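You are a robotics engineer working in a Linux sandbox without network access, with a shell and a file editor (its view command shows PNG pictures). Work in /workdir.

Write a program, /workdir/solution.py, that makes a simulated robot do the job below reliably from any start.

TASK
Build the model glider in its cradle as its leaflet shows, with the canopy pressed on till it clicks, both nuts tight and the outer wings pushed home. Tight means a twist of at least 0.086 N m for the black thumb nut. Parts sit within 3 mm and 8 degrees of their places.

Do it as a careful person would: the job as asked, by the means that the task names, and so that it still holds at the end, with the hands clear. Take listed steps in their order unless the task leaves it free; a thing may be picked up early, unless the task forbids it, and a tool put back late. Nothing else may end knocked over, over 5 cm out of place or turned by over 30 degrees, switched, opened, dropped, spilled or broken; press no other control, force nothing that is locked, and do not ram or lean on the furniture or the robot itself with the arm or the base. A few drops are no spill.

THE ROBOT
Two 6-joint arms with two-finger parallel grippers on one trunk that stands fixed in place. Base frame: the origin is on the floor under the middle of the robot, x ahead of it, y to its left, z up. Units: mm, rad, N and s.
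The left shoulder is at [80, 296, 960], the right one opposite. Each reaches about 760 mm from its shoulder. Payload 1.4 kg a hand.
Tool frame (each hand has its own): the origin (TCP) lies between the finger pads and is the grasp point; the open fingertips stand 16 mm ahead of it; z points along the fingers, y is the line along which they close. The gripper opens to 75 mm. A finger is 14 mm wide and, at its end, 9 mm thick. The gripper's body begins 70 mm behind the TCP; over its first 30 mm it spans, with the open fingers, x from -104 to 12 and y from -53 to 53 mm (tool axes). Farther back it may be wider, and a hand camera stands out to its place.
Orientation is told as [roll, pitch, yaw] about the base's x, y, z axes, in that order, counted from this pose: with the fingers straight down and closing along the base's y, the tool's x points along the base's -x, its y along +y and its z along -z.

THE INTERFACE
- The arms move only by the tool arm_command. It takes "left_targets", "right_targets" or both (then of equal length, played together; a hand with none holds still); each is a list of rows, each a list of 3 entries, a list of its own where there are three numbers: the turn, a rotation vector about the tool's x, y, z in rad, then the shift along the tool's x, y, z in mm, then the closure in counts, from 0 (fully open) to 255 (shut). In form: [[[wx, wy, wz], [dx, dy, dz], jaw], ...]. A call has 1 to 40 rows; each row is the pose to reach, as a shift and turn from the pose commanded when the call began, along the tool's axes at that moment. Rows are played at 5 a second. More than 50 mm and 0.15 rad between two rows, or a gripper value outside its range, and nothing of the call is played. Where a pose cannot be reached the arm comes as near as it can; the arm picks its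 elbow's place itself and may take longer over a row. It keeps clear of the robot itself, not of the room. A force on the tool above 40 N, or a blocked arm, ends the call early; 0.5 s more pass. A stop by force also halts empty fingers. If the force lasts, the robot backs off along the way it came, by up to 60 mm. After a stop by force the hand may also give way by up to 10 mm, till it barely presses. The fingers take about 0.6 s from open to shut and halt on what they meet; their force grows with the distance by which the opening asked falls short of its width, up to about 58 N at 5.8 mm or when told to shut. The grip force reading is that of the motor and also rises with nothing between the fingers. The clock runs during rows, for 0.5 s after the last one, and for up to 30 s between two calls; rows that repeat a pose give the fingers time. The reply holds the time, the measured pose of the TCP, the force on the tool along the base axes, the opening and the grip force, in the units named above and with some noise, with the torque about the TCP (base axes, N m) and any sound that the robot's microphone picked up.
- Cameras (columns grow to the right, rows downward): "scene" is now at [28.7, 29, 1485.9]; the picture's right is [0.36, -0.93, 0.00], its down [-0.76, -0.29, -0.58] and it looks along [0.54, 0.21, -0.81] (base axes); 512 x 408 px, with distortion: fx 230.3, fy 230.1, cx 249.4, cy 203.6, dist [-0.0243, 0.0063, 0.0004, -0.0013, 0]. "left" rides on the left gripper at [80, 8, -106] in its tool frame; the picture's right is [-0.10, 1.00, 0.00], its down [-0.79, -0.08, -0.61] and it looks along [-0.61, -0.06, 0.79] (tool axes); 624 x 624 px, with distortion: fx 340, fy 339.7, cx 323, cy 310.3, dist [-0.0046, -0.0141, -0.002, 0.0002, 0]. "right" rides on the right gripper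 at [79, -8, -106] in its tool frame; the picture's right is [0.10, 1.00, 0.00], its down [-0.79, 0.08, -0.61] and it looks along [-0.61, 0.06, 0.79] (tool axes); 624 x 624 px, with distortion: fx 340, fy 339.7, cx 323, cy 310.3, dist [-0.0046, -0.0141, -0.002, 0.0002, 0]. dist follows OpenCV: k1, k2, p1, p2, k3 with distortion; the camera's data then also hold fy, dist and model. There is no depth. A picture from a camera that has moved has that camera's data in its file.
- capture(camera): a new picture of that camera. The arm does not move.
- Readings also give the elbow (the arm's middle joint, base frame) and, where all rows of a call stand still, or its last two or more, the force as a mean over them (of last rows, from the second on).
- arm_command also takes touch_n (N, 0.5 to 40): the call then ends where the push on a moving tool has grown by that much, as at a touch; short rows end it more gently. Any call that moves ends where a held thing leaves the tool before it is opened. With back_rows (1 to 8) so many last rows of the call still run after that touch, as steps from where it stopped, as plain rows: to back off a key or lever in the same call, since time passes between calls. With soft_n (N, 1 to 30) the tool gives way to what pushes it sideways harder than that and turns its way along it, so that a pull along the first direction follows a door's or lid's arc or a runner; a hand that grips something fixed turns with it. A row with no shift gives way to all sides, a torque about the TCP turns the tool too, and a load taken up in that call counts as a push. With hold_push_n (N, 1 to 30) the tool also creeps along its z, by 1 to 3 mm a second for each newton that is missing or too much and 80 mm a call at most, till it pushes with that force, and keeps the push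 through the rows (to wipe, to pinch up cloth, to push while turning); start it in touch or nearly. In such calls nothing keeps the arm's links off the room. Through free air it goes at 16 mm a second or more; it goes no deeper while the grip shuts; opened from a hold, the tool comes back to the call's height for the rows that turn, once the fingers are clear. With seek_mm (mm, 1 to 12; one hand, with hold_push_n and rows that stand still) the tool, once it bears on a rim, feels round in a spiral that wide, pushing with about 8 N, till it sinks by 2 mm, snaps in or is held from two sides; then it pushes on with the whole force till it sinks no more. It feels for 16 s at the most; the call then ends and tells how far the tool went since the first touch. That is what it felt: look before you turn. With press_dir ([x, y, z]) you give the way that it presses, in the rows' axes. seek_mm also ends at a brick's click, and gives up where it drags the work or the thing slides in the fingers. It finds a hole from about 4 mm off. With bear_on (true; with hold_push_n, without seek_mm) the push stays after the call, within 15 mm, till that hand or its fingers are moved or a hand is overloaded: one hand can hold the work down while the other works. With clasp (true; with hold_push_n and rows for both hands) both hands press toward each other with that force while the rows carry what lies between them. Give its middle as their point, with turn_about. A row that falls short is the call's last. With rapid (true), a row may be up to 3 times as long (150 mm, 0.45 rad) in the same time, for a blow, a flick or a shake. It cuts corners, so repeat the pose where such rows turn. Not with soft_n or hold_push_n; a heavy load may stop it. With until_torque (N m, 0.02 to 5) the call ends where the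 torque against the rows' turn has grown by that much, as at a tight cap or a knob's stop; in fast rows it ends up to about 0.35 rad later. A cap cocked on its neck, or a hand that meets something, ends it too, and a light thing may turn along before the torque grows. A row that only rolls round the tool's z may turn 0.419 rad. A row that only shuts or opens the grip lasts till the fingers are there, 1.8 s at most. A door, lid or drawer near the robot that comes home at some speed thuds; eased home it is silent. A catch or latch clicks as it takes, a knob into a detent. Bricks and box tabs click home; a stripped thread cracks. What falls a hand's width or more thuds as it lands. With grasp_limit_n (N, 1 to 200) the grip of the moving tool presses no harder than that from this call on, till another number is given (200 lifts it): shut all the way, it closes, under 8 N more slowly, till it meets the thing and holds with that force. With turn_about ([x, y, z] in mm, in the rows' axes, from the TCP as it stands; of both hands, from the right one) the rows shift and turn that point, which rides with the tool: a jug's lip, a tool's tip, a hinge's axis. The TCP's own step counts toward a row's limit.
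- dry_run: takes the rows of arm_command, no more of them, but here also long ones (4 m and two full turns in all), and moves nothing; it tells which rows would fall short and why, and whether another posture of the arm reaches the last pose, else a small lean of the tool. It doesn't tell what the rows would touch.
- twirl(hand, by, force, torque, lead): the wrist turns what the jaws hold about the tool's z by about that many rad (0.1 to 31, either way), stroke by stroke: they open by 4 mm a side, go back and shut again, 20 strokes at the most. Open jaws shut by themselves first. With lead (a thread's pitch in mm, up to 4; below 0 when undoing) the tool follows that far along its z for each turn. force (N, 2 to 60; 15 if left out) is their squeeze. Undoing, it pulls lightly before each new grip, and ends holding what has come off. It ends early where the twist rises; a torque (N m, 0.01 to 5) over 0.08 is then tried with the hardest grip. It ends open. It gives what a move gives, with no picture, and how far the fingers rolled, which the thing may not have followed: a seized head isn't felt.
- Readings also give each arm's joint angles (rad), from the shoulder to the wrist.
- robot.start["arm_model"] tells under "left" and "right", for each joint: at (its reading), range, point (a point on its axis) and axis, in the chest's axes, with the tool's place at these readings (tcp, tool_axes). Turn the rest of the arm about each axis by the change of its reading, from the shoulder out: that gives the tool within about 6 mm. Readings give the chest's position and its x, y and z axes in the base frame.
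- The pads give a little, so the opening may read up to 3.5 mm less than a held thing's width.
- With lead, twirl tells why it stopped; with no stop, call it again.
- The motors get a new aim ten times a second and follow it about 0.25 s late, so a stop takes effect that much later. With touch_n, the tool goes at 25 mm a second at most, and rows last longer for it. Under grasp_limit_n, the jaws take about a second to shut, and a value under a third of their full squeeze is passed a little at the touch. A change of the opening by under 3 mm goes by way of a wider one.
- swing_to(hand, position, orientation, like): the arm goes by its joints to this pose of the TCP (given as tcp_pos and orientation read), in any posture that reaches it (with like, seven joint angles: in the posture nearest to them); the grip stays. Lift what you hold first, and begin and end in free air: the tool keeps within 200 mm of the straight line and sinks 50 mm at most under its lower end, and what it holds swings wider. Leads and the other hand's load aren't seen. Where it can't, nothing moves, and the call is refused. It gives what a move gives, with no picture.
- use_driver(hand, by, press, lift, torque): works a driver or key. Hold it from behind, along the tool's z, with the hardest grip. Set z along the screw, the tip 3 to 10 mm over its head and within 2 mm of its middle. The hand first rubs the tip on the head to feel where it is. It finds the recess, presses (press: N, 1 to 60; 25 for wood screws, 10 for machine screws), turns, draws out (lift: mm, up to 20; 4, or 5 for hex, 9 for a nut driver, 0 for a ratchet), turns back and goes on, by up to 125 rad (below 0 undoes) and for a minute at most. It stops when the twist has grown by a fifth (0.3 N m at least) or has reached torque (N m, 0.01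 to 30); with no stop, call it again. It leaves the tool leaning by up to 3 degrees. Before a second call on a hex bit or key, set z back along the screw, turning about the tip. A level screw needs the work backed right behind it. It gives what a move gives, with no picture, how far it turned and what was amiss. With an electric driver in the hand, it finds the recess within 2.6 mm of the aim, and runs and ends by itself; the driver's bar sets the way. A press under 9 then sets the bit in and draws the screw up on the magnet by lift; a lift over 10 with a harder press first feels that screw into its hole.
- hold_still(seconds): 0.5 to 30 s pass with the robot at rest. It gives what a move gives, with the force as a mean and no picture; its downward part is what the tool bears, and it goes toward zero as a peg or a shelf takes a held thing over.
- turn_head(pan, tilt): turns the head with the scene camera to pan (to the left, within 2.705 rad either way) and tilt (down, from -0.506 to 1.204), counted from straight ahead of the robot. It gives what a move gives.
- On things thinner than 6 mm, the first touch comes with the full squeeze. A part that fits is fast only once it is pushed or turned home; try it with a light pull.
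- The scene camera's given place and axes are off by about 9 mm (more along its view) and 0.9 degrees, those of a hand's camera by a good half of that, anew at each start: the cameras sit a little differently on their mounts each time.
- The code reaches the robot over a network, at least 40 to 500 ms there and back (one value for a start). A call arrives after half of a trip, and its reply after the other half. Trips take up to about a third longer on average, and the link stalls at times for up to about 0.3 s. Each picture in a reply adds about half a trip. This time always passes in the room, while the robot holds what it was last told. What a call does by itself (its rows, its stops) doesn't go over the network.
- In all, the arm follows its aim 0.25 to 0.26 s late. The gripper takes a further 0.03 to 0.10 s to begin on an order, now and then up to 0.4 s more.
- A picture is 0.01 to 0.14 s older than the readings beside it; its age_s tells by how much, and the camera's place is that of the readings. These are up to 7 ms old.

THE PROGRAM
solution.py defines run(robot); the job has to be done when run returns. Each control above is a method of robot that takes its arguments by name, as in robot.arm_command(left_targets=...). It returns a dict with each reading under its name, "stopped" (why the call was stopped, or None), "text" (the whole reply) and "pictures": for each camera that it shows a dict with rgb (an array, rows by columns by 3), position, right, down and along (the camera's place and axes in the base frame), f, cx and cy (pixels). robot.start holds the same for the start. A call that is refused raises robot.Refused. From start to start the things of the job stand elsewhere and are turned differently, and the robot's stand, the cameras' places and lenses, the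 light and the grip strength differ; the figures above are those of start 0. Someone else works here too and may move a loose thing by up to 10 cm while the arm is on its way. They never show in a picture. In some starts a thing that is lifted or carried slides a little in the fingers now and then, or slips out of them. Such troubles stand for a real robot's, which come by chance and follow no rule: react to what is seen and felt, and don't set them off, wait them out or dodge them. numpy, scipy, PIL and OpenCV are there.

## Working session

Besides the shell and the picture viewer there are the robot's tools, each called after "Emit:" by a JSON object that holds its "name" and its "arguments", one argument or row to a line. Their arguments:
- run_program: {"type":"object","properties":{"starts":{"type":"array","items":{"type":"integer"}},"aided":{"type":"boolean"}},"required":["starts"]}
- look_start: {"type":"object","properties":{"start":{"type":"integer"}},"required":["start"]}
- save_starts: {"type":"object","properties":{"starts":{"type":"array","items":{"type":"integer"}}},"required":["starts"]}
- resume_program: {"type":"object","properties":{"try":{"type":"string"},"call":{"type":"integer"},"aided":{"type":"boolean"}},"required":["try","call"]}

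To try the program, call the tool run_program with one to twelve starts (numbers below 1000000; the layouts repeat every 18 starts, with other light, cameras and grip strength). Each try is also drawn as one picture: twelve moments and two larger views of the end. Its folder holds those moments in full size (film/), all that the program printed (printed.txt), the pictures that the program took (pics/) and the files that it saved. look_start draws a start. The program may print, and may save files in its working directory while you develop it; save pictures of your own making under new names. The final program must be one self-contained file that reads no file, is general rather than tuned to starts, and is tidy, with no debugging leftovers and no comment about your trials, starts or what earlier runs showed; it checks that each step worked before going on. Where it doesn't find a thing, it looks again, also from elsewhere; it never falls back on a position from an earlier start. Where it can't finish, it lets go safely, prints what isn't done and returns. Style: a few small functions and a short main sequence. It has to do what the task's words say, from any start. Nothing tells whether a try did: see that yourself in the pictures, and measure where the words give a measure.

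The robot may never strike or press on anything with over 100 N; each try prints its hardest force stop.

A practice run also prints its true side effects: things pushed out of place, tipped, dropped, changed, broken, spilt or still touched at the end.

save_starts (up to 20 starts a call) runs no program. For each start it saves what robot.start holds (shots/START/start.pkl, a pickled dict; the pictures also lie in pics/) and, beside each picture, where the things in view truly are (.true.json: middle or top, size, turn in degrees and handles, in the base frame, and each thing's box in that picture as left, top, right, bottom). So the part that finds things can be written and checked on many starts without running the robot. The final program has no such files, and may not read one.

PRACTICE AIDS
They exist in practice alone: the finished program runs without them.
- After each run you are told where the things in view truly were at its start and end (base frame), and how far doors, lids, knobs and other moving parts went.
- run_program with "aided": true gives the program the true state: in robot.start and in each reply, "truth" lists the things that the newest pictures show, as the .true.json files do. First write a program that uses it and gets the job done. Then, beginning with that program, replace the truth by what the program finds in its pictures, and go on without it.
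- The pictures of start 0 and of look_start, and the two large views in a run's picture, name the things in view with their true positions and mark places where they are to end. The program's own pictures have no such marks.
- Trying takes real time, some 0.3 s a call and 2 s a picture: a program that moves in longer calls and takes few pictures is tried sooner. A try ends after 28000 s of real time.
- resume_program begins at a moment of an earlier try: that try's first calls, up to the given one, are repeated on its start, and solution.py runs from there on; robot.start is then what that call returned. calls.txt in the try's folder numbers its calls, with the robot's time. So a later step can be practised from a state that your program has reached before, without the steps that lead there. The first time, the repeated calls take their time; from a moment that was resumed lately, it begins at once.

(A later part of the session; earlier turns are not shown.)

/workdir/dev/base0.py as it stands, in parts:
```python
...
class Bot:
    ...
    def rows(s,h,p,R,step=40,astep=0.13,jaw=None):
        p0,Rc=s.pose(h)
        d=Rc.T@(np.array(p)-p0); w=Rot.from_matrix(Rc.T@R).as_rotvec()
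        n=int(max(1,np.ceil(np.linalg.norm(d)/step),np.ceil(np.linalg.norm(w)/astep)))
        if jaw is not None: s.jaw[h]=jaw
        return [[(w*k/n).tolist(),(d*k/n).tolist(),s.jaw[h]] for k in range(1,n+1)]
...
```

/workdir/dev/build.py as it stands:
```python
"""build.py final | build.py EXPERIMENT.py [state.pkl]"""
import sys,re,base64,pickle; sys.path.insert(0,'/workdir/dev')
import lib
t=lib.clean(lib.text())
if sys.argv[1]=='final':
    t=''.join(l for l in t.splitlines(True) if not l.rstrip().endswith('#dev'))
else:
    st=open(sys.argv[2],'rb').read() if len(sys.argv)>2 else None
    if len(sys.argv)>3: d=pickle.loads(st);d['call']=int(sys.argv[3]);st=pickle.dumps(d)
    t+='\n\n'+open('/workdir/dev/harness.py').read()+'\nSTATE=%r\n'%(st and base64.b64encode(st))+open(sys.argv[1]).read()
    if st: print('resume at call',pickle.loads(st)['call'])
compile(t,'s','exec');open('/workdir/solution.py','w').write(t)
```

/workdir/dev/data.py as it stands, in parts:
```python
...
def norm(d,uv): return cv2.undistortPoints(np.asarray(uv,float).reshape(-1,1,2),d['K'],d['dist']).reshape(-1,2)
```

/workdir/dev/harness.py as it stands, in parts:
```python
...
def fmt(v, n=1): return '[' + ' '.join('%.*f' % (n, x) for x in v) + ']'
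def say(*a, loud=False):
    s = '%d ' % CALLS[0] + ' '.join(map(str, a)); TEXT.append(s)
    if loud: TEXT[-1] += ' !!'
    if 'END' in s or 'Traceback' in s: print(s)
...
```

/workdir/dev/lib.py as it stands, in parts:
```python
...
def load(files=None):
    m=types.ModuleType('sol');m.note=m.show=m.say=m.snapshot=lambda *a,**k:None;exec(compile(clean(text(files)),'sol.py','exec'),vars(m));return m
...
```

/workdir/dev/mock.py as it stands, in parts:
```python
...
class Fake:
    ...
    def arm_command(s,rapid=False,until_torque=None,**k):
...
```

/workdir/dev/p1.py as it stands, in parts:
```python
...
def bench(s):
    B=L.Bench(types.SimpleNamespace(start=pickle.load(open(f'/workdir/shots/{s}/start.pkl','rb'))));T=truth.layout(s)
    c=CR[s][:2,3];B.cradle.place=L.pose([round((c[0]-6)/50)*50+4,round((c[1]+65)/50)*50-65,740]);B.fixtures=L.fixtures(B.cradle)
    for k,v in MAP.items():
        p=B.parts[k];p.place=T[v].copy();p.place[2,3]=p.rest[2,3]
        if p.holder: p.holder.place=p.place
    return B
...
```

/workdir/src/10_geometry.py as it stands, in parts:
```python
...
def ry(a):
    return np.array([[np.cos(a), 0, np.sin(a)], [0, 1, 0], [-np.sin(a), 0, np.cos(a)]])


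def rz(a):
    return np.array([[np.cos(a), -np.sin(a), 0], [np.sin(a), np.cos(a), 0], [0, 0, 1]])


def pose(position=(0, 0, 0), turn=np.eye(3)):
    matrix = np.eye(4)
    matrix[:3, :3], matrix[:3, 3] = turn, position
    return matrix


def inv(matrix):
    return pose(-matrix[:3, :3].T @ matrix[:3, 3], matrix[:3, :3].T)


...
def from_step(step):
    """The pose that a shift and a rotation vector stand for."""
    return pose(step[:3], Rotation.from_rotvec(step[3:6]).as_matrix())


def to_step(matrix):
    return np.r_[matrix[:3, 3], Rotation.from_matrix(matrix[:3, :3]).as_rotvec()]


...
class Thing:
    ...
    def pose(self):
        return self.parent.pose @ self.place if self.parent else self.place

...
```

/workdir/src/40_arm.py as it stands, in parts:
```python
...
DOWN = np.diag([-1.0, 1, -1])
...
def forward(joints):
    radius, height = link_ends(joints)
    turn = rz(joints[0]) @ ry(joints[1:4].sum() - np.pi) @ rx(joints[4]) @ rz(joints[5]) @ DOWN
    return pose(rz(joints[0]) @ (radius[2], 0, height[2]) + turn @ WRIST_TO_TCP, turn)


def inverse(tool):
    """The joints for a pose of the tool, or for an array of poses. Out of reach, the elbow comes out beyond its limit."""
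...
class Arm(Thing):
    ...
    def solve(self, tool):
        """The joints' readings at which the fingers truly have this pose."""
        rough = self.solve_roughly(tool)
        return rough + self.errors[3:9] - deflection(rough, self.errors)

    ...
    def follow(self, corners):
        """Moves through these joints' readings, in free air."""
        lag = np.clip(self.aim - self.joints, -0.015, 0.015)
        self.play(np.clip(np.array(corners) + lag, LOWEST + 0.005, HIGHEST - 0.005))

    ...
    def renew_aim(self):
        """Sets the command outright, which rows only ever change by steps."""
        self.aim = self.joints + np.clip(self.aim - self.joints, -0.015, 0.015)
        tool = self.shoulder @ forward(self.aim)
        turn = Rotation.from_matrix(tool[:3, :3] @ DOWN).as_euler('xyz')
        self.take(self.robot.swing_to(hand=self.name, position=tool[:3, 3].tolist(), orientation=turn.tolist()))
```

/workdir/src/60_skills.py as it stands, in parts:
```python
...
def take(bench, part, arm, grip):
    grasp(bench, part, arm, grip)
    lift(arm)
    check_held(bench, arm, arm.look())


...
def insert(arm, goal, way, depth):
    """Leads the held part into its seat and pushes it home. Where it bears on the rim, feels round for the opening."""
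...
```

```bash
cd /workdir && for s in 14 0 12 5 9; do echo == $s; f=$(find . -path "*018_start$s/*" -name notes.txt | head -1); grep 'PLAN\|MISSED\|SEATED\|wiggle' $f | cut -c1-95; done
```

```text
== 14
49 PLAN fuselage right 1.2 [16 0 30 0 -20 0]
98 SEATED? fuselage True [-0.1 -0.3 0.1 -0.5 0.1 0.1] !!
98 PLAN battery left 1.9 [-2 0 33 0 -10 0]
151 SEATED? battery True [0.4 -0.3 0.6 0.1 1.1 -0.2] !!
151 PLAN weight right 2.1 [-2 -2 34 6 -14 45]
206 SEATED? weight True [-0.3 0.3 0.9 -0.2 -0.2 0.0] !!
212 PLAN tailplane right 2.2 [5 -59 14 12 12 -89]
270 SEATED? tailplane True [0.2 0.4 -0.2 -0.1 0.0 -0.4] !!
270 PLAN wing centre right 2.8 [0 36 14 16 -16 89]
312 wiggle r z846.2 err [0.0 0.6 16.8] rot [0.1 -0.2 -0.1] lag [-1.3 -1.5 -6.9] F [0 1 2] T [-0
313 wiggle r z846.1 err [0.3 0.4 16.7] rot [0.2 -0.2 -0.2] lag [-1.6 -1.3 -6.8] F [0 -0 2] T [-
313 MISSED wing centre 16.7 !!
347 wiggle r z837.5 err [0.8 -0.7 8.2] rot [-0.3 0.1 0.1] lag [0.4 -0.1 1.1] F [2 2 -0] T [-0.0
358 SEATED? wing centre True [0.0 0.3 -0.5 0.1 -0.4 0.1] !!
358 PLAN wing nut left 1.7 [4 -1 20 29 -4 162]
415 SEATED? wing nut True [-0.3 -0.0 -0.9 0.1 0.3 -0.1] !!
529 SEATED? wing nut True [0.4 -0.2 -0.6 -0.1 0.1 -0.0] !!
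529 PLAN tail nut right 1.9 [4 -4 19 41 -17 129]
558 PLAN tail nut right 2.1 [4 -4 19 41 -17 129]
614 SEATED? tail nut False [0.0 -0.0 0.0 0.0 0.0 0.0] !!
675 PLAN fin left 1.9 [-0 -0 37 0 -50 0]
693 PLAN fin left 1.9 [-0 -0 37 0 -50 0]
711 PLAN fin left 1.9 [-0 -0 37 0 -50 0]
716 PLAN pod left 1.4 [-6 0 59 0 -25 0]
775 SEATED? pod True [-0.0 -0.1 -1.3 0.1 0.4 0.7] !!
775 PLAN green wing right 1.7 [0 35 14 12 -12 89]
839 PLAN green wing right 1.5 [0 35 14 12 -12 89]
893 PLAN red wing right 1.9 [0 -13 14 12 -12 89]
940 SEATED? red wing True [-0.3 0.0 -0.1 0.6 0.7 0.7] !!
== 0
268 wiggle l z809.4 err [1.7 -1.5 11.8] rot [-0.1 -1.0 0.2] lag [-4.8 0.1 -7.5] F [-1 0 2] T [-
269 wiggle l z808.9 err [1.2 -0.8 11.3] rot [0.0 -0.9 0.4] lag [-4.3 -0.6 -7.0] F [-1 -0 2] T [
269 MISSED fin 11.4 !!
301 wiggle l z809.2 err [4.3 0.2 11.0] rot [-0.1 -1.1 -0.2] lag [-5.7 0.2 -7.9] F [-1 0 1] T [0
302 wiggle l z809.4 err [3.9 0.0 11.2] rot [0.0 -0.8 -0.2] lag [-5.2 0.4 -8.1] F [-1 -0 1] T [-
302 MISSED fin 11.2 !!
328 wiggle l z809.5 err [3.8 -0.3 11.8] rot [-0.0 -1.3 0.3] lag [-5.7 1.4 -7.9] F [1 0 2] T [-0
329 wiggle l z809.4 err [2.6 -0.2 11.7] rot [0.0 -1.1 0.4] lag [-4.5 1.3 -7.8] F [-1 0 1] T [-0
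329 MISSED fin 11.7 !!
366 wiggle l z809.5 err [2.5 0.4 11.1] rot [-0.1 -0.6 0.0] lag [-4.8 1.3 -7.8] F [-0 1 1] T [0.
367 wiggle l z809.4 err [2.3 1.3 11.0] rot [0.0 -0.5 0.2] lag [-4.6 0.4 -7.7] F [-2 -1 0] T [-0
367 MISSED fin 11.0 !!
400 wiggle l z809.2 err [0.8 0.2 11.0] rot [0.3 -0.4 0.0] lag [-4.1 0.3 -7.2] F [-2 1 0] T [-0.
401 wiggle l z809.2 err [0.8 0.2 10.9] rot [0.5 -0.5 0.3] lag [-4.1 0.3 -7.1] F [-1 0 0] T [0.0
401 MISSED fin 10.9 !!
435 wiggle l z809.4 err [1.7 -1.8 11.5] rot [-0.1 -0.6 -0.4] lag [-4.2 1.7 -7.4] F [2 -1 1] T [
436 wiggle l z809.3 err [1.0 -0.8 11.4] rot [0.1 -0.1 -0.3] lag [-3.5 0.7 -7.3] F [-2 0 0] T [-
436 MISSED fin 11.4 !!
461 wiggle l z809.3 err [2.2 -0.4 10.4] rot [-0.3 -0.6 0.4] lag [-3.5 1.2 -6.3] F [1 0 0] T [-0
462 wiggle l z809.3 err [2.8 0.1 10.4] rot [-0.2 -0.6 0.5] lag [-4.1 0.7 -6.3] F [-1 0 -0] T [0
462 MISSED fin 10.4 !!
492 wiggle l z809.7 err [5.5 -0.5 11.1] rot [-0.2 -1.2 0.0] lag [-4.7 1.9 -8.3] F [1 -1 1] T [0
493 wiggle l z809.9 err [5.8 1.1 11.3] rot [-0.1 -1.3 0.2] lag [-5.0 0.3 -8.5] F [3 -0 -0] T [-
493 MISSED fin 11.4 !!
== 12
167 PLAN fuselage right 1.3 [15 0 30 0 -25 0]
218 MISSED fuselage 1.7 !!
264 PLAN fuselage right 1.3 [15 0 30 0 -25 0]
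323 PLAN fuselage right 1.3 [15 0 30 0 -25 0]
== 5
157 PLAN fuselage right 1.3 [15 0 30 0 -25 0]
213 SEATED? fuselage True [-0.0 -0.2 0.1 -0.2 -0.0 0.1] !!
213 PLAN battery left 1.8 [-1 0 33 0 -5 0]
244 PLAN battery left 1.8 [1 -0 33 8 -0 179]
296 wiggle l z832.5 err [0.1 0.9 13.2] rot [-0.5 -0.3 0.2] lag [-3.7 1.8 -6.7] F [1 -1 3] T [0.
297 wiggle l z832.4 err [-0.9 0.2 13.1] rot [-0.5 -0.2 0.3] lag [-2.7 2.5 -6.6] F [-1 0 4] T [-
297 MISSED battery 13.1 !!
329 wiggle l z832.1 err [-0.9 0.3 12.4] rot [-0.1 0.2 0.1] lag [-0.1 1.7 -7.5] F [-1 1 3] T [-0
330 wiggle l z831.9 err [-0.8 -0.1 12.2] rot [-0.2 0.3 0.0] lag [-0.2 2.1 -7.3] F [-1 1 3] T [-
330 MISSED battery 12.2 !!
360 wiggle l z832.9 err [-0.8 0.9 13.8] rot [-0.1 -0.1 -0.1] lag [-0.6 -0.5 -6.5] F [0 0 4] T [
361 wiggle l z823.7 err [-0.4 -0.3 4.6] rot [-0.3 0.1 -0.1] lag [-0.8 0.6 2.6] F [0 0 -0] T [-0
373 SEATED? battery True [-0.3 0.2 0.4 -0.1 -0.4 -0.1] !!
373 PLAN weight left 2.1 [2 2 34 -18 -7 -133]
409 PLAN weight left 2.1 [-3 1 34 -2 -15 -15]
444 PLAN weight left 2.1 [-2 -1 34 4 -15 30]
469 PLAN tailplane left 3.9 [3 60 11 -8 -23 -90]
540 SEATED? tailplane False [-0.0 -0.0 0.0 0.0 -0.0 -0.0] !!
540 PLAN wing centre left 2.7 [0 45 18 -20 -20 -88]
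== 9
92 wiggle l z811.6 err [3.7 -2.4 14.6] rot [-0.6 -0.9 -0.2] lag [-4.3 2.6 -7.4] F [2 -1 1] T [0
93 wiggle l z811.4 err [4.4 -1.3 14.4] rot [-0.5 -1.1 0.1] lag [-5.0 1.5 -7.1] F [-0 -0 1] T [-
93 MISSED fin 14.4 !!
122 wiggle l z811.4 err [1.3 -0.1 14.0] rot [-0.2 -0.6 -0.1] lag [-5.2 2.0 -6.2] F [-0 -1 1] T 
123 wiggle l z811.6 err [0.7 0.8 14.2] rot [0.0 -0.6 0.0] lag [-4.6 1.1 -6.4] F [-2 0 1] T [0.0
123 MISSED fin 14.2 !!
150 wiggle l z811.7 err [2.8 -0.9 13.4] rot [-0.1 -0.8 0.1] lag [-5.4 2.4 -7.2] F [-1 0 1] T [-
151 wiggle l z811.8 err [2.6 -0.7 13.4] rot [-0.1 -0.9 0.2] lag [-5.2 2.2 -7.2] F [-1 1 0] T [-
151 MISSED fin 13.4 !!
172 wiggle l z811.6 err [2.4 -0.8 12.6] rot [0.2 -0.8 0.1] lag [-5.1 2.2 -7.3] F [-0 0 1] T [-0
173 wiggle l z811.7 err [2.4 -0.7 12.8] rot [0.3 -0.8 0.1] lag [-5.1 2.1 -7.4] F [-1 1 2] T [-0
173 MISSED fin 12.7 !!
205 wiggle l z812.7 err [1.4 -0.5 12.0] rot [-0.2 -0.5 0.3] lag [-1.6 0.8 -6.8] F [-3 2 2] T [0
206 wiggle l z813.0 err [3.3 -1.3 12.2] rot [-0.3 -0.5 0.3] lag [-3.4 1.6 -7.1] F [-0 -0 1] T [
206 MISSED fin 12.3 !!
234 wiggle l z812.8 err [0.9 -0.3 12.6] rot [-0.1 -0.6 -0.1] lag [-5.1 1.7 -7.0] F [1 -2 -0] T 
235 wiggle l z812.5 err [0.7 -0.3 12.3] rot [-0.1 -0.7 -0.0] lag [-5.0 1.7 -6.7] F [-1 1 1] T [
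235 MISSED fin 12.3 !!
271 wiggle l z812.7 err [0.5 -0.5 10.8] rot [-0.1 -0.3 -0.0] lag [-3.6 2.5 -6.5] F [-2 0 1] T [
272 wiggle l z812.7 err [0.6 0.1 10.9] rot [-0.0 -0.6 -0.0] lag [-3.8 2.0 -6.5] F [-0 -0 0] T [
272 MISSED fin 10.9 !!
308 wiggle l z812.9 err [0.8 -0.1 12.0] rot [-0.2 -0.2 0.2] lag [-4.0 2.1 -7.2] F [-2 1 0] T [-
309 wiggle l z812.6 err [0.4 -0.9 11.8] rot [-0.1 -0.1 0.2] lag [-3.5 2.9 -6.9] F [-5 3 1] T [-
309 MISSED fin 11.8 !!
```

```bash
cd /workdir && awk '$1>=268 && $1<=362' runs/018_start5/notes.txt | cut -c1-150 | grep -v ' s l\|glide' | sed 's/ T \[[^]]*\]//; s/ dj.*//' | head -70
```

```text
269 FIT battery q0.75 at [432.0 396.1 781.7] [1.4 1.9 -77.3] moved [0.3 -2.3 -0.7] [2.1 0.4 -0.3]
271 FIT battery q0.84 at [376.5 72.4 849.0] [0.2 1.1 179.6] moved [0.1 -0.1 -0.4] [-0.2 0.3 -0.0]
271 FIT fuselage q0.93 at [410.5 70.7 771.1] [-0.3 0.3 -1.0] moved [-4.5 -2.0 -1.0] [-0.3 0.2 -0.3]
280 settled l z848.8 err [-0.6 0.7 -0.5] rot [0.2 0.2 0.0] lag [-0.4 0.1 0.1] F [1 -0 0]
281 FIT battery q0.84 at [375.5 72.3 815.5] [1.2 0.5 179.1] moved [0.0 -0.0 -0.3] [-0.1 0.3 0.0]
281 FIT fuselage q0.79 at [410.5 70.6 771.3] [-0.7 0.3 -1.0] moved [-0.0 0.1 0.2] [-0.4 0.0 0.0]
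288 settled l z837.0 err [-1.0 0.4 -0.8] rot [0.1 0.5 -0.1] lag [0.6 -0.2 2.2] F [1 -0 -1]
289 adv 16.2 l z835.5 err [-0.9 1.1 16.2] rot [0.2 0.3 -0.0] lag [0.6 -0.4 1.8] F [-0 0 -0]
290 adv 13.9 l z833.2 err [-1.3 0.7 13.9] rot [-0.1 -0.1 0.2] lag [0.9 -0.3 2.2] F [2 -2 1]
291 adv 13.9 l z833.2 err [-0.8 1.8 13.9] rot [-0.0 -0.0 0.3] lag [0.6 -1.3 0.3] F [1 -1 -1]
292 adv 13.2 l z832.5 err [-0.4 -0.2 13.2] rot [0.4 0.5 -0.1] lag [0.0 -0.3 -0.9] F [-1 1 -0]
293 adv 13.4 l z832.6 err [0.7 0.0 13.3] rot [0.2 0.4 -0.2] lag [-1.8 0.5 -3.0] F [2 0 1]
294 adv 13.4 l z832.7 err [-0.4 -0.5 13.4] rot [-0.2 -0.4 -0.3] lag [-2.5 1.9 -5.0] F [2 -0 5]
295 adv 13.2 l z832.5 err [0.5 0.8 13.2] rot [-0.3 -0.2 -0.0] lag [-4.1 1.9 -6.7] F [0 0 2]
296 wiggle l z832.5 err [0.1 0.9 13.2] rot [-0.5 -0.3 0.2] lag [-3.7 1.8 -6.7] F [1 -1 3]
297 wiggle l z832.4 err [-0.9 0.2 13.1] rot [-0.5 -0.2 0.3] lag [-2.7 2.5 -6.6] F [-1 0 4]
297 MISSED battery 13.1 !!
300 settled l z837.8 err [-0.2 0.2 0.8] rot [-0.0 0.2 0.1] lag [0.4 -0.7 0.5] F [-2 0 0]
303 settled l z852.5 err [0.4 1.0 -0.2] rot [0.3 0.2 0.1] lag [-0.4 -1.2 5.4] F [3 -1 -0]
306 FIT battery q0.79 at [377.1 71.1 843.9] [0.0 1.6 179.2] moved [0.1 -0.0 -0.1] [-0.1 -0.2 0.1]
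306 FIT fuselage q0.92 at [410.7 71.1 771.3] [-0.4 0.3 -1.0] moved [0.3 0.3 -0.0] [0.3 0.1 0.0]
311 settled l z849.1 err [0.0 0.0 -0.8] rot [0.0 0.1 -0.0] lag [0.6 -0.8 1.8] F [2 -0 0]
312 FIT battery q0.84 at [376.5 72.2 815.3] [1.0 0.6 179.0] moved [-0.0 -0.0 -0.1] [0.0 0.3 -0.1]
312 FIT fuselage q0.71 at [410.7 71.3 771.4] [0.5 0.4 -1.1] moved [0.0 -0.3 0.1] [0.9 0.0 -0.1]
319 settled l z839.0 err [-0.1 -0.2 0.8] rot [0.2 0.2 -0.1] lag [-1.1 0.4 2.6] F [2 -1 0]
320 adv 16.8 l z836.6 err [-2.4 1.1 16.8] rot [0.3 0.3 -0.0] lag [0.4 -0.2 3.2] F [2 -1 -0]
321 adv 16.5 l z836.2 err [0.2 1.4 16.5] rot [-0.1 0.1 0.2] lag [-0.9 -1.0 1.7] F [3 -2 -1]
322 adv 15.6 l z835.3 err [-0.8 0.1 15.6] rot [0.0 0.0 0.0] lag [-1.1 -0.5 0.7] F [-1 -1 1]
323 adv 15.3 l z835.1 err [-1.4 0.2 15.3] rot [0.3 -0.1 0.0] lag [-0.8 0.0 -0.9] F [1 -2 0]
324 adv 13.4 l z833.1 err [-1.5 0.3 13.4] rot [0.1 0.2 -0.1] lag [-0.2 0.3 -0.9] F [-1 1 -0]
325 adv 12.8 l z832.5 err [-1.2 0.5 12.8] rot [0.1 0.2 0.1] lag [-0.1 0.4 -2.2] F [1 -0 1]
326 adv 12.9 l z832.6 err [-1.5 -0.2 12.9] rot [0.1 0.2 -0.1] lag [0.3 1.3 -4.2] F [1 -0 2]
327 adv 12.4 l z832.1 err [-0.9 0.6 12.4] rot [0.3 0.3 0.1] lag [0.2 1.3 -5.6] F [-1 0 2]
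328 adv 12.5 l z832.2 err [-0.8 0.5 12.5] rot [0.1 0.3 0.1] lag [-0.2 1.5 -7.6] F [1 0 6]
329 wiggle l z832.1 err [-0.9 0.3 12.4] rot [-0.1 0.2 0.1] lag [-0.1 1.7 -7.5] F [-1 1 3]
330 wiggle l z831.9 err [-0.8 -0.1 12.2] rot [-0.2 0.3 0.0] lag [-0.2 2.1 -7.3] F [-1 1 3]
330 MISSED battery 12.2 !!
333 settled l z838.1 err [-1.0 0.9 -0.9] rot [0.1 0.5 -0.1] lag [0.1 -0.3 2.8] F [-3 2 -0]
336 settled l z853.9 err [-1.1 -0.2 0.7] rot [0.1 0.4 0.0] lag [1.9 1.7 4.9] F [-2 1 -1]
339 FIT battery q0.85 at [377.2 71.5 846.2] [0.3 -0.6 179.0] moved [0.1 0.0 -0.0] [0.1 -0.1 0.0]
339 FIT fuselage q0.92 at [410.8 71.2 771.1] [-0.4 0.3 -0.9] moved [0.0 0.5 -0.3] [-0.9 -0.1 0.2]
342 settled l z849.9 err [-0.8 -0.5 0.1] rot [0.2 0.3 -0.0] lag [-0.7 3.1 -1.6] F [-0 -1 0]
343 FIT battery q0.77 at [375.7 71.4 816.3] [1.2 0.6 179.2] moved [-0.1 -0.0 -0.1] [-0.2 0.2 0.1]
343 FIT fuselage q0.79 at [411.9 71.1 770.7] [-0.8 0.5 -0.8] moved [1.2 0.1 -0.5] [-0.3 0.2 0.0]
351 settled l z837.5 err [-0.9 0.7 -0.1] rot [0.3 0.2 0.0] lag [0.0 -0.1 4.0] F [-1 -0 -1]
352 adv 18.0 l z837.1 err [0.1 0.3 18.0] rot [0.0 -0.1 -0.0] lag [-1.1 0.5 2.5] F [1 -1 -0]
353 adv 16.8 l z835.9 err [-1.0 0.9 16.8] rot [0.1 0.0 -0.1] lag [-1.0 0.5 1.8] F [0 -1 1]
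354 adv 15.9 l z835.0 err [-1.2 1.0 15.9] rot [0.1 0.0 -0.1] lag [-0.7 0.3 0.8] F [-1 1 -1]
355 adv 15.3 l z834.4 err [-1.2 1.2 15.3] rot [0.2 0.4 0.1] lag [-0.4 -0.0 -0.4] F [-0 0 -1]
356 adv 14.2 l z833.3 err [-1.1 0.9 14.2] rot [0.2 0.4 0.1] lag [-0.2 -0.1 -1.2] F [-1 2 2]
357 adv 14.2 l z833.3 err [-0.6 1.2 14.2] rot [0.2 0.4 0.1] lag [-0.6 -0.5 -3.1] F [0 -0 2]
358 adv 14.1 l z833.2 err [-1.2 0.8 14.1] rot [0.0 -0.0 -0.1] lag [-0.4 -0.4 -4.9] F [2 -1 3]
359 adv 13.8 l z832.9 err [-1.3 0.6 13.8] rot [0.0 -0.0 -0.1] lag [-0.1 -0.2 -6.5] F [-1 1 3]
360 wiggle l z832.9 err [-0.8 0.9 13.8] rot [-0.1 -0.1 -0.1] lag [-0.6 -0.5 -6.5] F [0 0 4]
361 wiggle l z823.7 err [-0.4 -0.3 4.6] rot [-0.3 0.1 -0.1] lag [-0.8 0.6 2.6] F [0 0 -0]
362 shove -0.3 l z818.7 err [1.0 -1.2 -0.3] rot [-0.3 -0.0 -0.0] lag [-1.4 0.7 -5.1] F [-1 0 3]
```

```bash
cd /workdir && cat dev/plot.py dev/geo.py | head -40; cat > dev/jt.py <<'E'
"""joint-level command/reading history of dev runs"""
import sys,pickle,re,numpy as np; sys.path.insert(0,'/workdir/dev')
import lib
from scipy.spatial.transform import Rotation as R
L=lib.load(40)
def history(run):
    D=pickle.load(open('/workdir/runs/%s/log.pkl'%run,'rb'))['log'];cmd={};last={};out=[]
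    for l in D:
        rep=l['rep'];Q={}
        for h,s in(('left',1),('right',-1)):
            if h+'_tcp_pos' in rep: Q[h]=L.pose(np.array(rep[h+'_tcp_pos'])-(60,300*s,960),R.from_euler('xyz',rep[h+'_orientation']).as_matrix()@L.DOWN)
        if l['name']=='swing_to':
            h=l['kw']['hand'];s=1 if h=='left' else -1
            cmd[h]=L.pose(np.array(l['kw']['position'])-(60,300*s,960),R.from_euler('xyz',l['kw']['orientation']).as_matrix()@L.DOWN)
        if l['name']=='arm_command':
            h='left' if 'left_targets' in l['kw'] else 'right';rows=l['kw'][h+'_targets']
            if h in cmd:
                a0=cmd[h];path=[L.inverse(a0@L.from_step(np.r_[r[1],r[0]])) for r in rows];cmd[h]=a0@L.from_step(np.r_[rows[-1][1],rows[-1][0]])
                if rep.get('stopped'): cmd[h]=Q[h]
                elif h in last: out.append(dict(n=l['n'],h=h,a0=L.inverse(a0),a1=path[-1],path=np.array(path),q0=L.inverse(last[h]),q1=L.inverse(Q[h]),F=np.array(rep[h+'_wrist_force']),jaw=rows[-1][2],qr=rep.get(h+'_joint angles'),t=rep['time']))
        last.update(Q)
    return out
if __name__=='__main__':
    import cv2
    H=[x for s in (14,0,12,5,9) for x in history('018_start%d'%s)];print(len(H))
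    pickle.dump(H,open('/tmp/H.pkl','wb'))
    H=[x for x in H if abs(x['a1']-x['a0']).max()<0.05 and np.linalg.norm(x['F'])<5]
    ims=[]
    for j in range(6):
        im=np.full((420,420,3),255,'u1');S=10
        for k in range(-20,21,5):
            cv2.line(im,(210+k*S,0),(210+k*S,420),(225,225,225) if k else (120,120,120));cv2.line(im,(0,210+k*S),(420,210+k*S),(225,225,225) if k else (120,120,120))
        for x in H:
            d=(x['a1'][j]-x['q0'][j])*1000;m=(x['q1'][j]-x['q0'][j])*1000
            cv2.circle(im,(int(210+d*S),int(210-m*S)),1,(200,0,0) if x['h']=='left' else (0,0,220),-1)
        cv2.putText(im,'J%d  x: aim-q0  y: q1-q0 (5 mrad grid)'%(j+1),(5,15),0,.45,(0,0,0));ims.append(im)
    cv2.imwrite('/tmp/m1.png',np.vstack([np.hstack(ims[:3]),np.hstack(ims[3:])]))
E
export OMP_NUM_THREADS=1; python3 dev/jt.py
```

```text
import numpy as np, cv2
COL=[(200,0,0),(0,150,0),(0,0,220),(200,120,0),(150,0,150),(0,150,150),(90,90,90),(0,0,0)]
def plot(series,w=500,h=260,title='',dots=False,ylim=None):
    im=np.full((h,w,3),255,'u1')
    X=np.concatenate([np.asarray(s[0],float) for s in series]);Y=np.concatenate([np.asarray(s[1],float) for s in series])
    x0,x1=X.min(),X.max();y0,y1=ylim or (Y.min(),Y.max()); y1+=1e-9;x1+=1e-9
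    f=lambda x,y:(int(40+(x-x0)/(x1-x0)*(w-50)),int(h-20-(y-y0)/(y1-y0)*(h-40)))
    for y in np.linspace(y0,y1,5): cv2.line(im,f(x0,y),f(x1,y),(225,225,225));cv2.putText(im,'%.3g'%y,(0,f(x0,y)[1]),0,0.35,(0,0,0))
    for x in np.linspace(x0,x1,5): cv2.putText(im,'%.3g'%x,(f(x,y0)[0]-12,h-5),0,0.35,(0,0,0))
    if y0<0<y1: cv2.line(im,f(x0,0),f(x1,0),(160,160,160))
    for i,(x,y) in enumerate(series):
        P=[f(a,b) for a,b in zip(x,y)]
        for k,p in enumerate(P):
            cv2.circle(im,p,2,COL[i%8],-1)
            if k and not dots: cv2.line(im,P[k-1],p,COL[i%8])
    cv2.putText(im,title,(50,12),0,0.45,(0,0,0));return im
def grid(ims,cols,out):
    ims=list(ims)
    while len(ims)%cols: ims.append(np.zeros_like(ims[0]))
    cv2.imwrite(out,np.vstack([np.hstack(ims[i:i+cols]) for i in range(0,len(ims),cols)])[...,::-1])
import sys; sys.path.insert(0,'/workdir/dev')
from data import *
np.set_printoptions(precision=2,suppress=True,linewidth=170)
def survey(name='/workdir/dev/cams14.pkl'):
    D=[d for d in load('008_start14') if d['hand']!='scene']
    C=pickle.load(open(name,'rb'))
    for d,c in zip(D,C): d['read']=d['cam'];d['cam']=c
    return D
def ortho(d,O,u,v,ur,vr,s=5,grid=10,label=''):
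    """rectify onto plane O+a*u+b*v ; a to the right, b upward"""
    A,B=np.meshgrid(np.arange(ur[0],ur[1],1/s),np.arange(vr[1],vr[0],-1/s))
    uv=project(d,np.array(O)+A[...,None]*np.array(u)+B[...,None]*np.array(v)).astype('f4')
    im=cv2.remap(img(d),uv[...,0],uv[...,1],cv2.INTER_CUBIC)
    if grid:
      for a in range(int(np.ceil(ur[0]/grid))*grid,int(ur[1]),grid):
        x=int(round((a-ur[0])*s))
        for b in range(int(np.ceil(vr[0]/grid))*grid,int(vr[1]),grid):
            cv2.drawMarker(im,(x,int(round((vr[1]-b)*s))),(255,0,255),cv2.MARKER_CROSS,4)
        if (a//grid)%2==0: cv2.putText(im,str(a),(x-10,im.shape[0]-4),0,0.38,(0,255,255))
      for b in range(int(np.ceil(vr[0]/grid))*grid,int(vr[1]),grid): cv2.putText(im,str(b),(0,int((vr[1]-b)*s)+4),0,0.38,(0,255,255))
2341
```

View /tmp/m1.png

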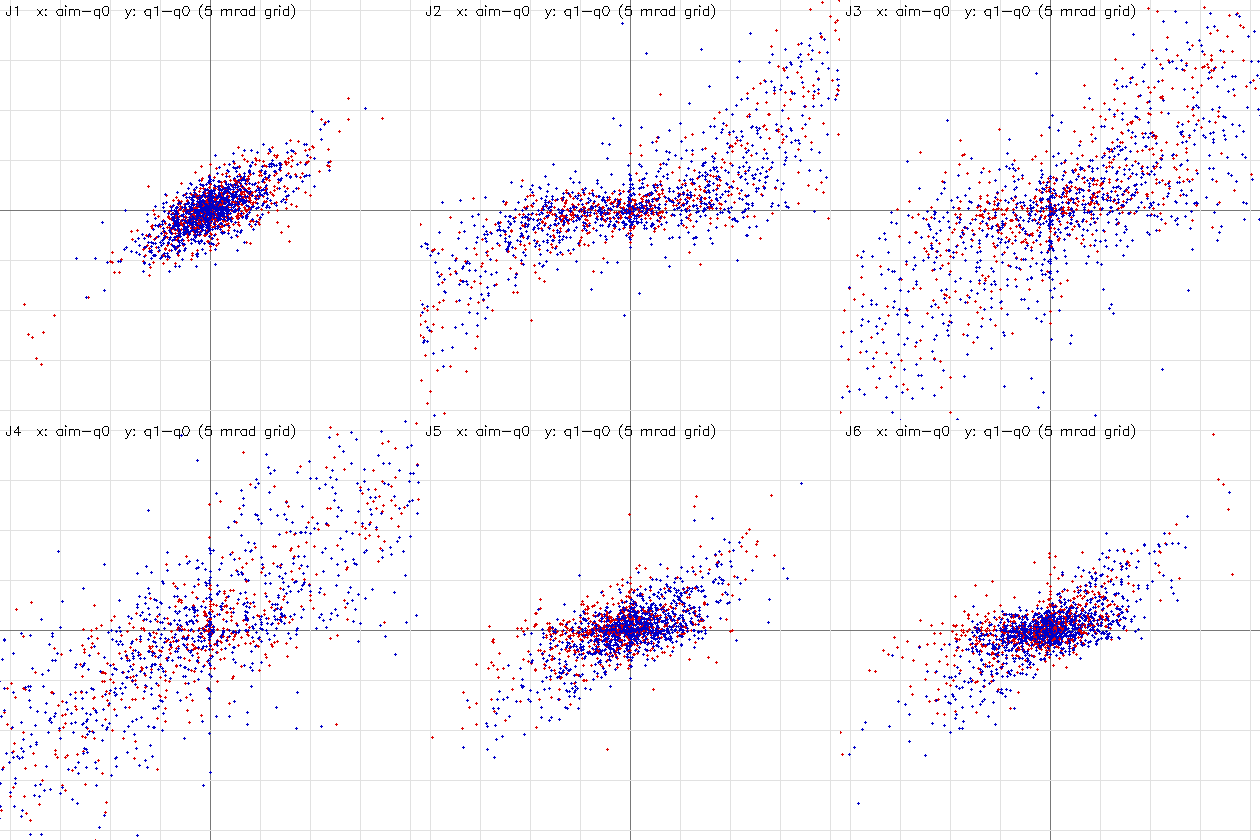

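```bash
cd /workdir && export OMP_NUM_THREADS=1 && cat > /tmp/a.py <<'E'
import sys,pickle,numpy as np; sys.path.insert(0,'/workdir/dev')
import jt;L=jt.L
np.set_printoptions(precision=2,suppress=True,linewidth=170)
H=pickle.load(open('/tmp/H.pkl','rb'))
S=[x for x in H if abs(x['a1']-x['a0']).max()<1e-6]
print('still',len(S));D=np.array([x['q1']-x['q0'] for x in S])*1e3;print(D.std(0),np.median(abs(D),0))
for lo,hi in((1e-6,.002),(.002,.004),(.004,.008),(.008,.016),(.016,.04)):
    S=[x for x in H if lo<abs(x['a1']-x['a0']).max()<hi and np.linalg.norm(x['F'])<5]
    if len(S)<20: print(lo,hi,len(S));continue
    res=[];co=[]
    for j in range(6):
        A=np.array([[x['a1'][j]-x['a0'][j],x['a0'][j]-x['q0'][j],1e-3] for x in S])*1e3;y=np.array([x['q1'][j]-x['q0'][j] for x in S])*1e3
        c=np.linalg.lstsq(A,y,rcond=None)[0];res.append(y-A@c);co.append(c[:2])
    res=np.array(res).T;print(lo,hi,len(S),'res',res.std(0),'coef',np.array(co).T.ravel())
    if lo==.004:
        print(np.corrcoef(res.T))
        C=np.array([L.to_step(L.inv(L.forward(x['q1']))@L.forward(x['q1']+r/1e3)) for x,r in zip(S,res)]);print('cart',C.std(0)*(1,1,1,1e3,1e3,1e3));print(np.corrcoef(C.T))
for x in H[600:640]: print(x['n'],x['h'][0],len(x['path']),'da',(x['a1']-x['a0'])[:4]*1e3,'dq',(x['q1']-x['q0'])[:4]*1e3,'lag',(x['a1']-x['q1'])[:4]*1e3)
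E
python3 /tmp/a.py
```

```text
still 228
[1.35 3.43 5.61 6.3  2.25 2.37] [0.77 1.01 2.53 2.8  1.31 1.11]
1e-06 0.002 17
0.002 0.004 167 res [1.25 2.22 3.92 3.64 1.64 1.7 ] coef [0.95 0.33 0.76 0.76 0.65 0.51 0.34 0.17 0.33 0.37 0.22 0.31]
0.004 0.008 408 res [1.47 2.72 5.22 4.89 1.96 1.93] coef [0.94 0.36 0.69 0.62 0.62 0.61 0.26 0.25 0.47 0.45 0.26 0.29]
[[ 1.    0.11 -0.12  0.07 -0.45 -0.25]
 [ 0.11  1.   -0.6   0.49 -0.04 -0.05]
 [-0.12 -0.6   1.   -0.78  0.13  0.07]
 [ 0.07  0.49 -0.78  1.   -0.04 -0.06]
 [-0.45 -0.04  0.13 -0.04  1.    0.34]
 [-0.25 -0.05  0.07 -0.06  0.34  1.  ]]
cart [1.12 0.74 0.91 2.48 3.33 2.14]
[[ 1.    0.11  0.59 -0.15  0.74  0.12]
 [ 0.11  1.    0.11 -0.58  0.11 -0.08]
 [ 0.59  0.11  1.   -0.06  0.34 -0.02]
 [-0.15 -0.58 -0.06  1.   -0.16 -0.09]
 [ 0.74  0.11  0.34 -0.16  1.    0.09]
 [ 0.12 -0.08 -0.02 -0.09  0.09  1.  ]]
0.008 0.016 412 res [1.35 3.27 6.58 5.68 1.83 1.87] coef [0.74 0.51 0.65 0.66 0.55 0.61 0.36 0.37 0.42 0.43 0.31 0.3 ]
0.016 0.04 519 res [1.66 4.33 6.76 6.63 2.3  1.97] coef [0.79 0.73 0.84 0.85 0.73 0.67 0.26 0.51 0.46 0.59 0.22 0.26]
677 l 25 da [-1299.57   405.31   397.57  -701.84] dq [-1299.94   388.97   407.33  -711.02] lag [ 2.45 15.42 -8.43  8.79]
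679 l 1 da [ -5.93 -21.77  15.22 -14.61] dq [-5.68 -2.71  6.33 -6.41] lag [ 2.19 -3.64  0.45  0.59]
680 r 1 da [  9.    21.52 -11.52  -8.32] dq [ 3.2  11.55 -6.66 -1.91] lag [-2.79 -8.52  0.48  3.06]
681 l 25 da [1317.09 -385.94 -406.59  719.43] dq [1310.77 -384.68 -399.94  712.66] lag [ 7.46 -4.69 -7.47  8.93]
682 r 11 da [1084.36  598.27 -453.01   57.88] dq [1070.18  589.78 -455.77   55.52] lag [11.11 -0.42  4.46  4.59]
684 r 11 da [-1087.76  -611.95   470.13   -45.84] dq [-1069.77  -595.81   477.25   -54.85] lag [ -6.87 -16.56  -2.65  13.6 ]
685 l 15 da [-1466.75   377.9   -156.96  -259.96] dq [-1454.01   359.08  -151.7   -254.35] lag [ -4.73  13.49 -11.29   2.51]
687 l 5 da [ 426.64 -299.74  385.79  -75.79] dq [ 417.75 -280.95  365.7   -67.67] lag [ 4.16 -5.3   8.8  -5.61]
689 l 9 da [1042.8   -79.16 -221.22  330.16] dq [1034.82  -87.28 -190.45  309.56] lag [ 12.15   2.82 -21.97  14.99]
690 r 8 da [ 726.87  525.31 -343.33    7.04] dq [ 719.27  515.54 -353.28   18.13] lag [ 1.97 -5.04  4.7   3.35]
692 r 9 da [874.56  68.33 -90.14  29.46] dq [871.25  56.22 -74.52  26.38] lag [  5.28   7.07 -10.91   6.43]
694 r 16 da [-1605.54  -585.2    416.39   -32.37] dq [-1598.47  -560.68   394.07   -26.96] lag [ -1.8  -17.45  11.41   1.02]
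695 l 25 da [-1305.29   413.12   367.05  -683.74] dq [-1285.43   406.52   346.32  -663.96] lag [-7.63 10.46 -0.77 -4.3 ]
697 l 1 da [  4.13 -17.03   6.97   1.28] dq [-0.68 -1.2   0.21  1.89] lag [-2.82 -5.36  5.98 -4.91]
698 r 1 da [  1.8   17.45 -11.41  -1.02] dq [-1.42  5.41 -3.29  0.84] lag [ 2.34 -4.26  0.47  0.83]
699 l 25 da [1293.45 -396.81 -376.1   682.55] dq [1281.9  -398.15 -362.43  668.51] lag [ 8.46 -3.97 -7.76  8.84]
700 r 11 da [1095.19  590.31 -441.66   40.5 ] dq [1086.93  583.84 -435.94   32.7 ] lag [ 7.93  1.88 -4.91  8.63]
702 r 11 da [-1091.16  -616.78   464.71   -42.72] dq [-1079.21  -601.3    454.7    -35.82] lag [ -4.01 -13.59   5.1    1.73]
703 l 15 da [-1460.74   380.34  -162.78  -254.55] dq [-1453.15   375.31  -164.59  -250.52] lag [-0.9   1.54 -3.66  3.04]
705 l 5 da [ 431.   -312.73  393.45  -74.63] dq [ 422.07 -298.62  379.08  -72.54] lag [  8.03 -12.56  10.72   0.95]
707 l 9 da [1042.37  -76.02 -224.04  333.83] dq [1035.38  -82.6  -211.5   333.94] lag [15.03 -5.98 -1.83  0.84]
708 r 8 da [ 728.    527.29 -330.15   -5.72] dq [ 717.83  511.27 -325.71   -4.26] lag [ 5.32  2.48 -0.57  0.43]
710 r 9 da [ 874.91   73.16 -101.99   37.93] dq [874.8   65.96 -88.53  32.65] lag [  5.44   9.68 -14.03   5.7 ]
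712 r 16 da [-1609.22  -591.38   422.67   -33.12] dq [-1597.85  -555.91   392.36   -27.95] lag [ -5.94 -25.79  16.29   0.53]
713 l 25 da [-1307.79   410.52   379.67  -707.48] dq [-1290.78   396.08   375.58  -698.28] lag [-7.23  8.28  3.6  -8.52]
715 l 1 da [  2.79 -15.89   4.06   3.69] dq [ 1.51 -3.09  0.74  2.61] lag [-5.94 -4.52  6.92 -7.45]
716 r 1 da [  5.94  25.79 -16.29  -0.53] dq [ 4.12  6.4  -1.48 -2.95] lag [-3.49 -5.4  -1.54  3.97]
717 l 6 da [ 415.88   22.75 -141.59  322.41] dq [ 404.22   19.35 -139.99  311.41] lag [ 7.51 -1.9   5.65  3.04]
719 l 1 da [0. 0. 0. 0.] dq [ 0.74  3.58 -3.66  3.69] lag [ 6.78 -5.47  9.31 -0.65]
720 l 1 da [  3.15  19.46  21.36 -39.83] dq [  3.48  14.72  13.91 -31.19] lag [ 6.44 -0.73 16.76 -9.29]
721 l 2 da [  2.81  25.78  26.88 -48.54] dq [  2.89  21.71  35.09 -57.04] lag [ 6.36  3.34  8.55 -0.79]
722 l 1 da [  3.07  26.63   9.32 -31.02] dq [  3.38  28.6   11.8  -31.54] lag [ 6.04  1.38  6.07 -0.27]
723 l 1 da [-0.32 -1.97 -2.48  0.52] dq [ 1.12 -1.78  0.59 -2.61] lag [4.61 1.18 2.99 2.86]
725 l 1 da [0. 0. 0. 0.] dq [-1.14  2.26 -1.65  5.6 ] lag [ 5.75 -1.08  4.65 -2.74]
726 l 1 da [  0.04  11.87   7.91 -21.28] dq [  0.47  13.23  -1.02 -11.99] lag [  5.31  -2.43  13.58 -12.03]
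727 l 1 da [ -0.4   10.88  16.34 -30.77] dq [  1.75   8.36  22.31 -41.79] lag [ 3.16  0.09  7.61 -1.01]
728 l 1 da [ -2.12  15.11   0.97 -10.34] dq [-0.81 12.42  1.77 -9.1 ] lag [ 1.86  2.78  6.81 -2.25]
729 l 1 da [-1.3   2.69 -0.8  -1.24] dq [-3.91  2.94  0.27 -2.19] lag [ 4.46  2.52  5.74 -1.3 ]
730 l 1 da [ 2.61 -0.26 -1.07  0.95] dq [ 4.66  1.07 -2.08  3.18] lag [ 2.41  1.19  6.75 -3.53]
731 l 1 da [-2.05 -1.32  1.01 -2.23] dq [-3.42  0.53  1.08 -2.27] lag [ 3.78 -0.66  6.68 -3.49]
```

```bash
cd /workdir
cat > dev/x6.py <<'E'
def experiment(bench):
    R = bench.robot; arm = bench.arms[0]; arm.renew_aim()
    arm.follow([arm.solve(pose((400, 150, 930), rz(-0.3) @ ry(-0.1) @ DOWN))])
    Z = [[0, 0, 0], [0, 0, 0], 0]
    def series(tag, n, f):
        P = []
        for k in range(n):
            try: rep = f(k)
            except R.Refused as e: say(tag, 'refused', str(e)[:200]); return
            arm.take(rep); P.append(to_step(inv(forward(arm.aim)) @ forward(arm.joints)) * (1, 1, 1, 1e3, 1e3, 1e3))
        P = np.array(P); say(tag, 'mean', fmt(P.mean(0), 2), 'std', fmt(P.std(0), 2), 'dstd', fmt(np.diff(P, axis=0).std(0) / 1.414, 2), loud=True)
        for c in range(3): say('   ', fmt(P[:, c]))
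    series('hold', 6, lambda k: R.hold_still(seconds=1))
    series('still1', 25, lambda k: R.arm_command(left_targets=[Z]))
    series('hold', 4, lambda k: R.hold_still(seconds=1))
    series('still8', 15, lambda k: R.arm_command(left_targets=[Z] * 8))
    series('touch', 15, lambda k: R.arm_command(left_targets=[Z], touch_n=30))
    series('rapid', 15, lambda k: R.arm_command(left_targets=[Z], rapid=True))
    series('torque', 12, lambda k: R.arm_command(left_targets=[[[0, 0, 0.001 * (-1) ** k], [0, 0, 0], 0]], until_torque=3))
    series('other', 8, lambda k: R.arm_command(right_targets=[Z]))
    series('soft', 12, lambda k: R.arm_command(left_targets=[Z], soft_n=30))
    tool = arm.shoulder @ forward(arm.aim); turn = Rotation.from_matrix(tool[:3, :3] @ DOWN).as_euler('xyz')
    series('swing', 12, lambda k: R.swing_to(hand='left', position=tool[:3, 3].tolist(), orientation=turn.tolist()))
    series('updown', 15, lambda k: R.arm_command(left_targets=[[[0, 0, 0], [0, 0, -z], 0] for z in (10, 10, 8, 6, 4, 2, 0)]))
    series('updown+', 15, lambda k: R.arm_command(left_targets=[[[0, 0, 0], [0, 0, -z], 0] for z in (10, 10, 8, 6, 4, 2, 0, 0, 0, 0)]))
    series('updownT', 12, lambda k: R.arm_command(left_targets=[[[0, 0, 0], [0, 0, -z], 0] for z in (10, 10, 8, 6, 4, 2, 0)], touch_n=30))
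E
python3 dev/build.py dev/x6.py
```

```text
(no output)
```

Emit:
{"name": "run_program", "arguments": {
  "starts": [5],
  "aided": true
}}

```text
start 5: the program ran to its end; ended at 247 s after 168 calls; force stops 0; side effects: none; picture: runs/019_start5/film.png
truly, at the start (base frame, mm): white fuselage middle [490.0, -227.0, 783.0], turned -96.0 degrees; brass nose weight middle [348.0, 143.0, 752.0], turned 5.0 degrees; yellow flight battery middle [425.0, 400.0, 752.0], turned 14.0 degrees; white wing centre middle [454.0, -93.0, 763.0], turned -56.0 degrees; orange tailplane middle [527.0, -45.0, 761.0], turned -56.0 degrees; grey motor pod middle [481.0, 202.0, 769.0], turned -57.0 degrees; blue fin middle [571.0, 156.0, 782.0], turned -92.0 degrees; red outer wing middle [301.0, -63.0, 763.0], turned -94.0 degrees; green outer wing middle [376.0, 262.0, 763.0], turned -87.0 degrees; blue canopy middle [557.0, 455.0, 751.0], turned 113.0 degrees; black thumb nut middle [589.0, 389.0, 745.0], turned 4.0 degrees; black thumb nut middle [513.0, 348.0, 745.0], turned -96.0 degrees; red wing's holder middle [302.0, -51.0, 749.0], turned -94.0 degrees; green wing's holder middle [377.0, 250.0, 749.0], turned -87.0 degrees; tailplane holder middle [492.0, -68.0, 749.0], turned -56.0 degrees; fin holder middle [564.0, 197.0, 750.0], turned -92.0 degrees
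truly, at the end (base frame, mm): white fuselage middle [490.0, -227.0, 783.0], turned -96.0 degrees; brass nose weight middle [348.0, 143.0, 752.0], turned 5.0 degrees; yellow flight battery middle [425.0, 400.0, 752.0], turned 14.0 degrees; white wing centre middle [454.0, -93.0, 763.0], turned -56.0 degrees; orange tailplane middle [527.0, -45.0, 761.0], turned -56.0 degrees; grey motor pod middle [481.0, 202.0, 769.0], turned -57.0 degrees; blue fin middle [571.0, 156.0, 782.0], turned -92.0 degrees; red outer wing middle [301.0, -63.0, 763.0], turned -94.0 degrees; green outer wing middle [376.0, 262.0, 763.0], turned -87.0 degrees; blue canopy middle [557.0, 455.0, 751.0], turned 113.0 degrees; black thumb nut middle [589.0, 389.0, 745.0], turned 4.0 degrees; black thumb nut middle [513.0, 348.0, 745.0], turned -96.0 degrees; green wing's holder middle [377.0, 250.0, 749.0], turned -87.0 degrees; red wing's holder middle [302.0, -51.0, 749.0], turned -94.0 degrees; fin holder middle [564.0, 197.0, 750.0], turned -92.0 degrees; tailplane holder middle [492.0, -68.0, 749.0], turned -56.0 degrees
168 END t=137 cpu=3
```

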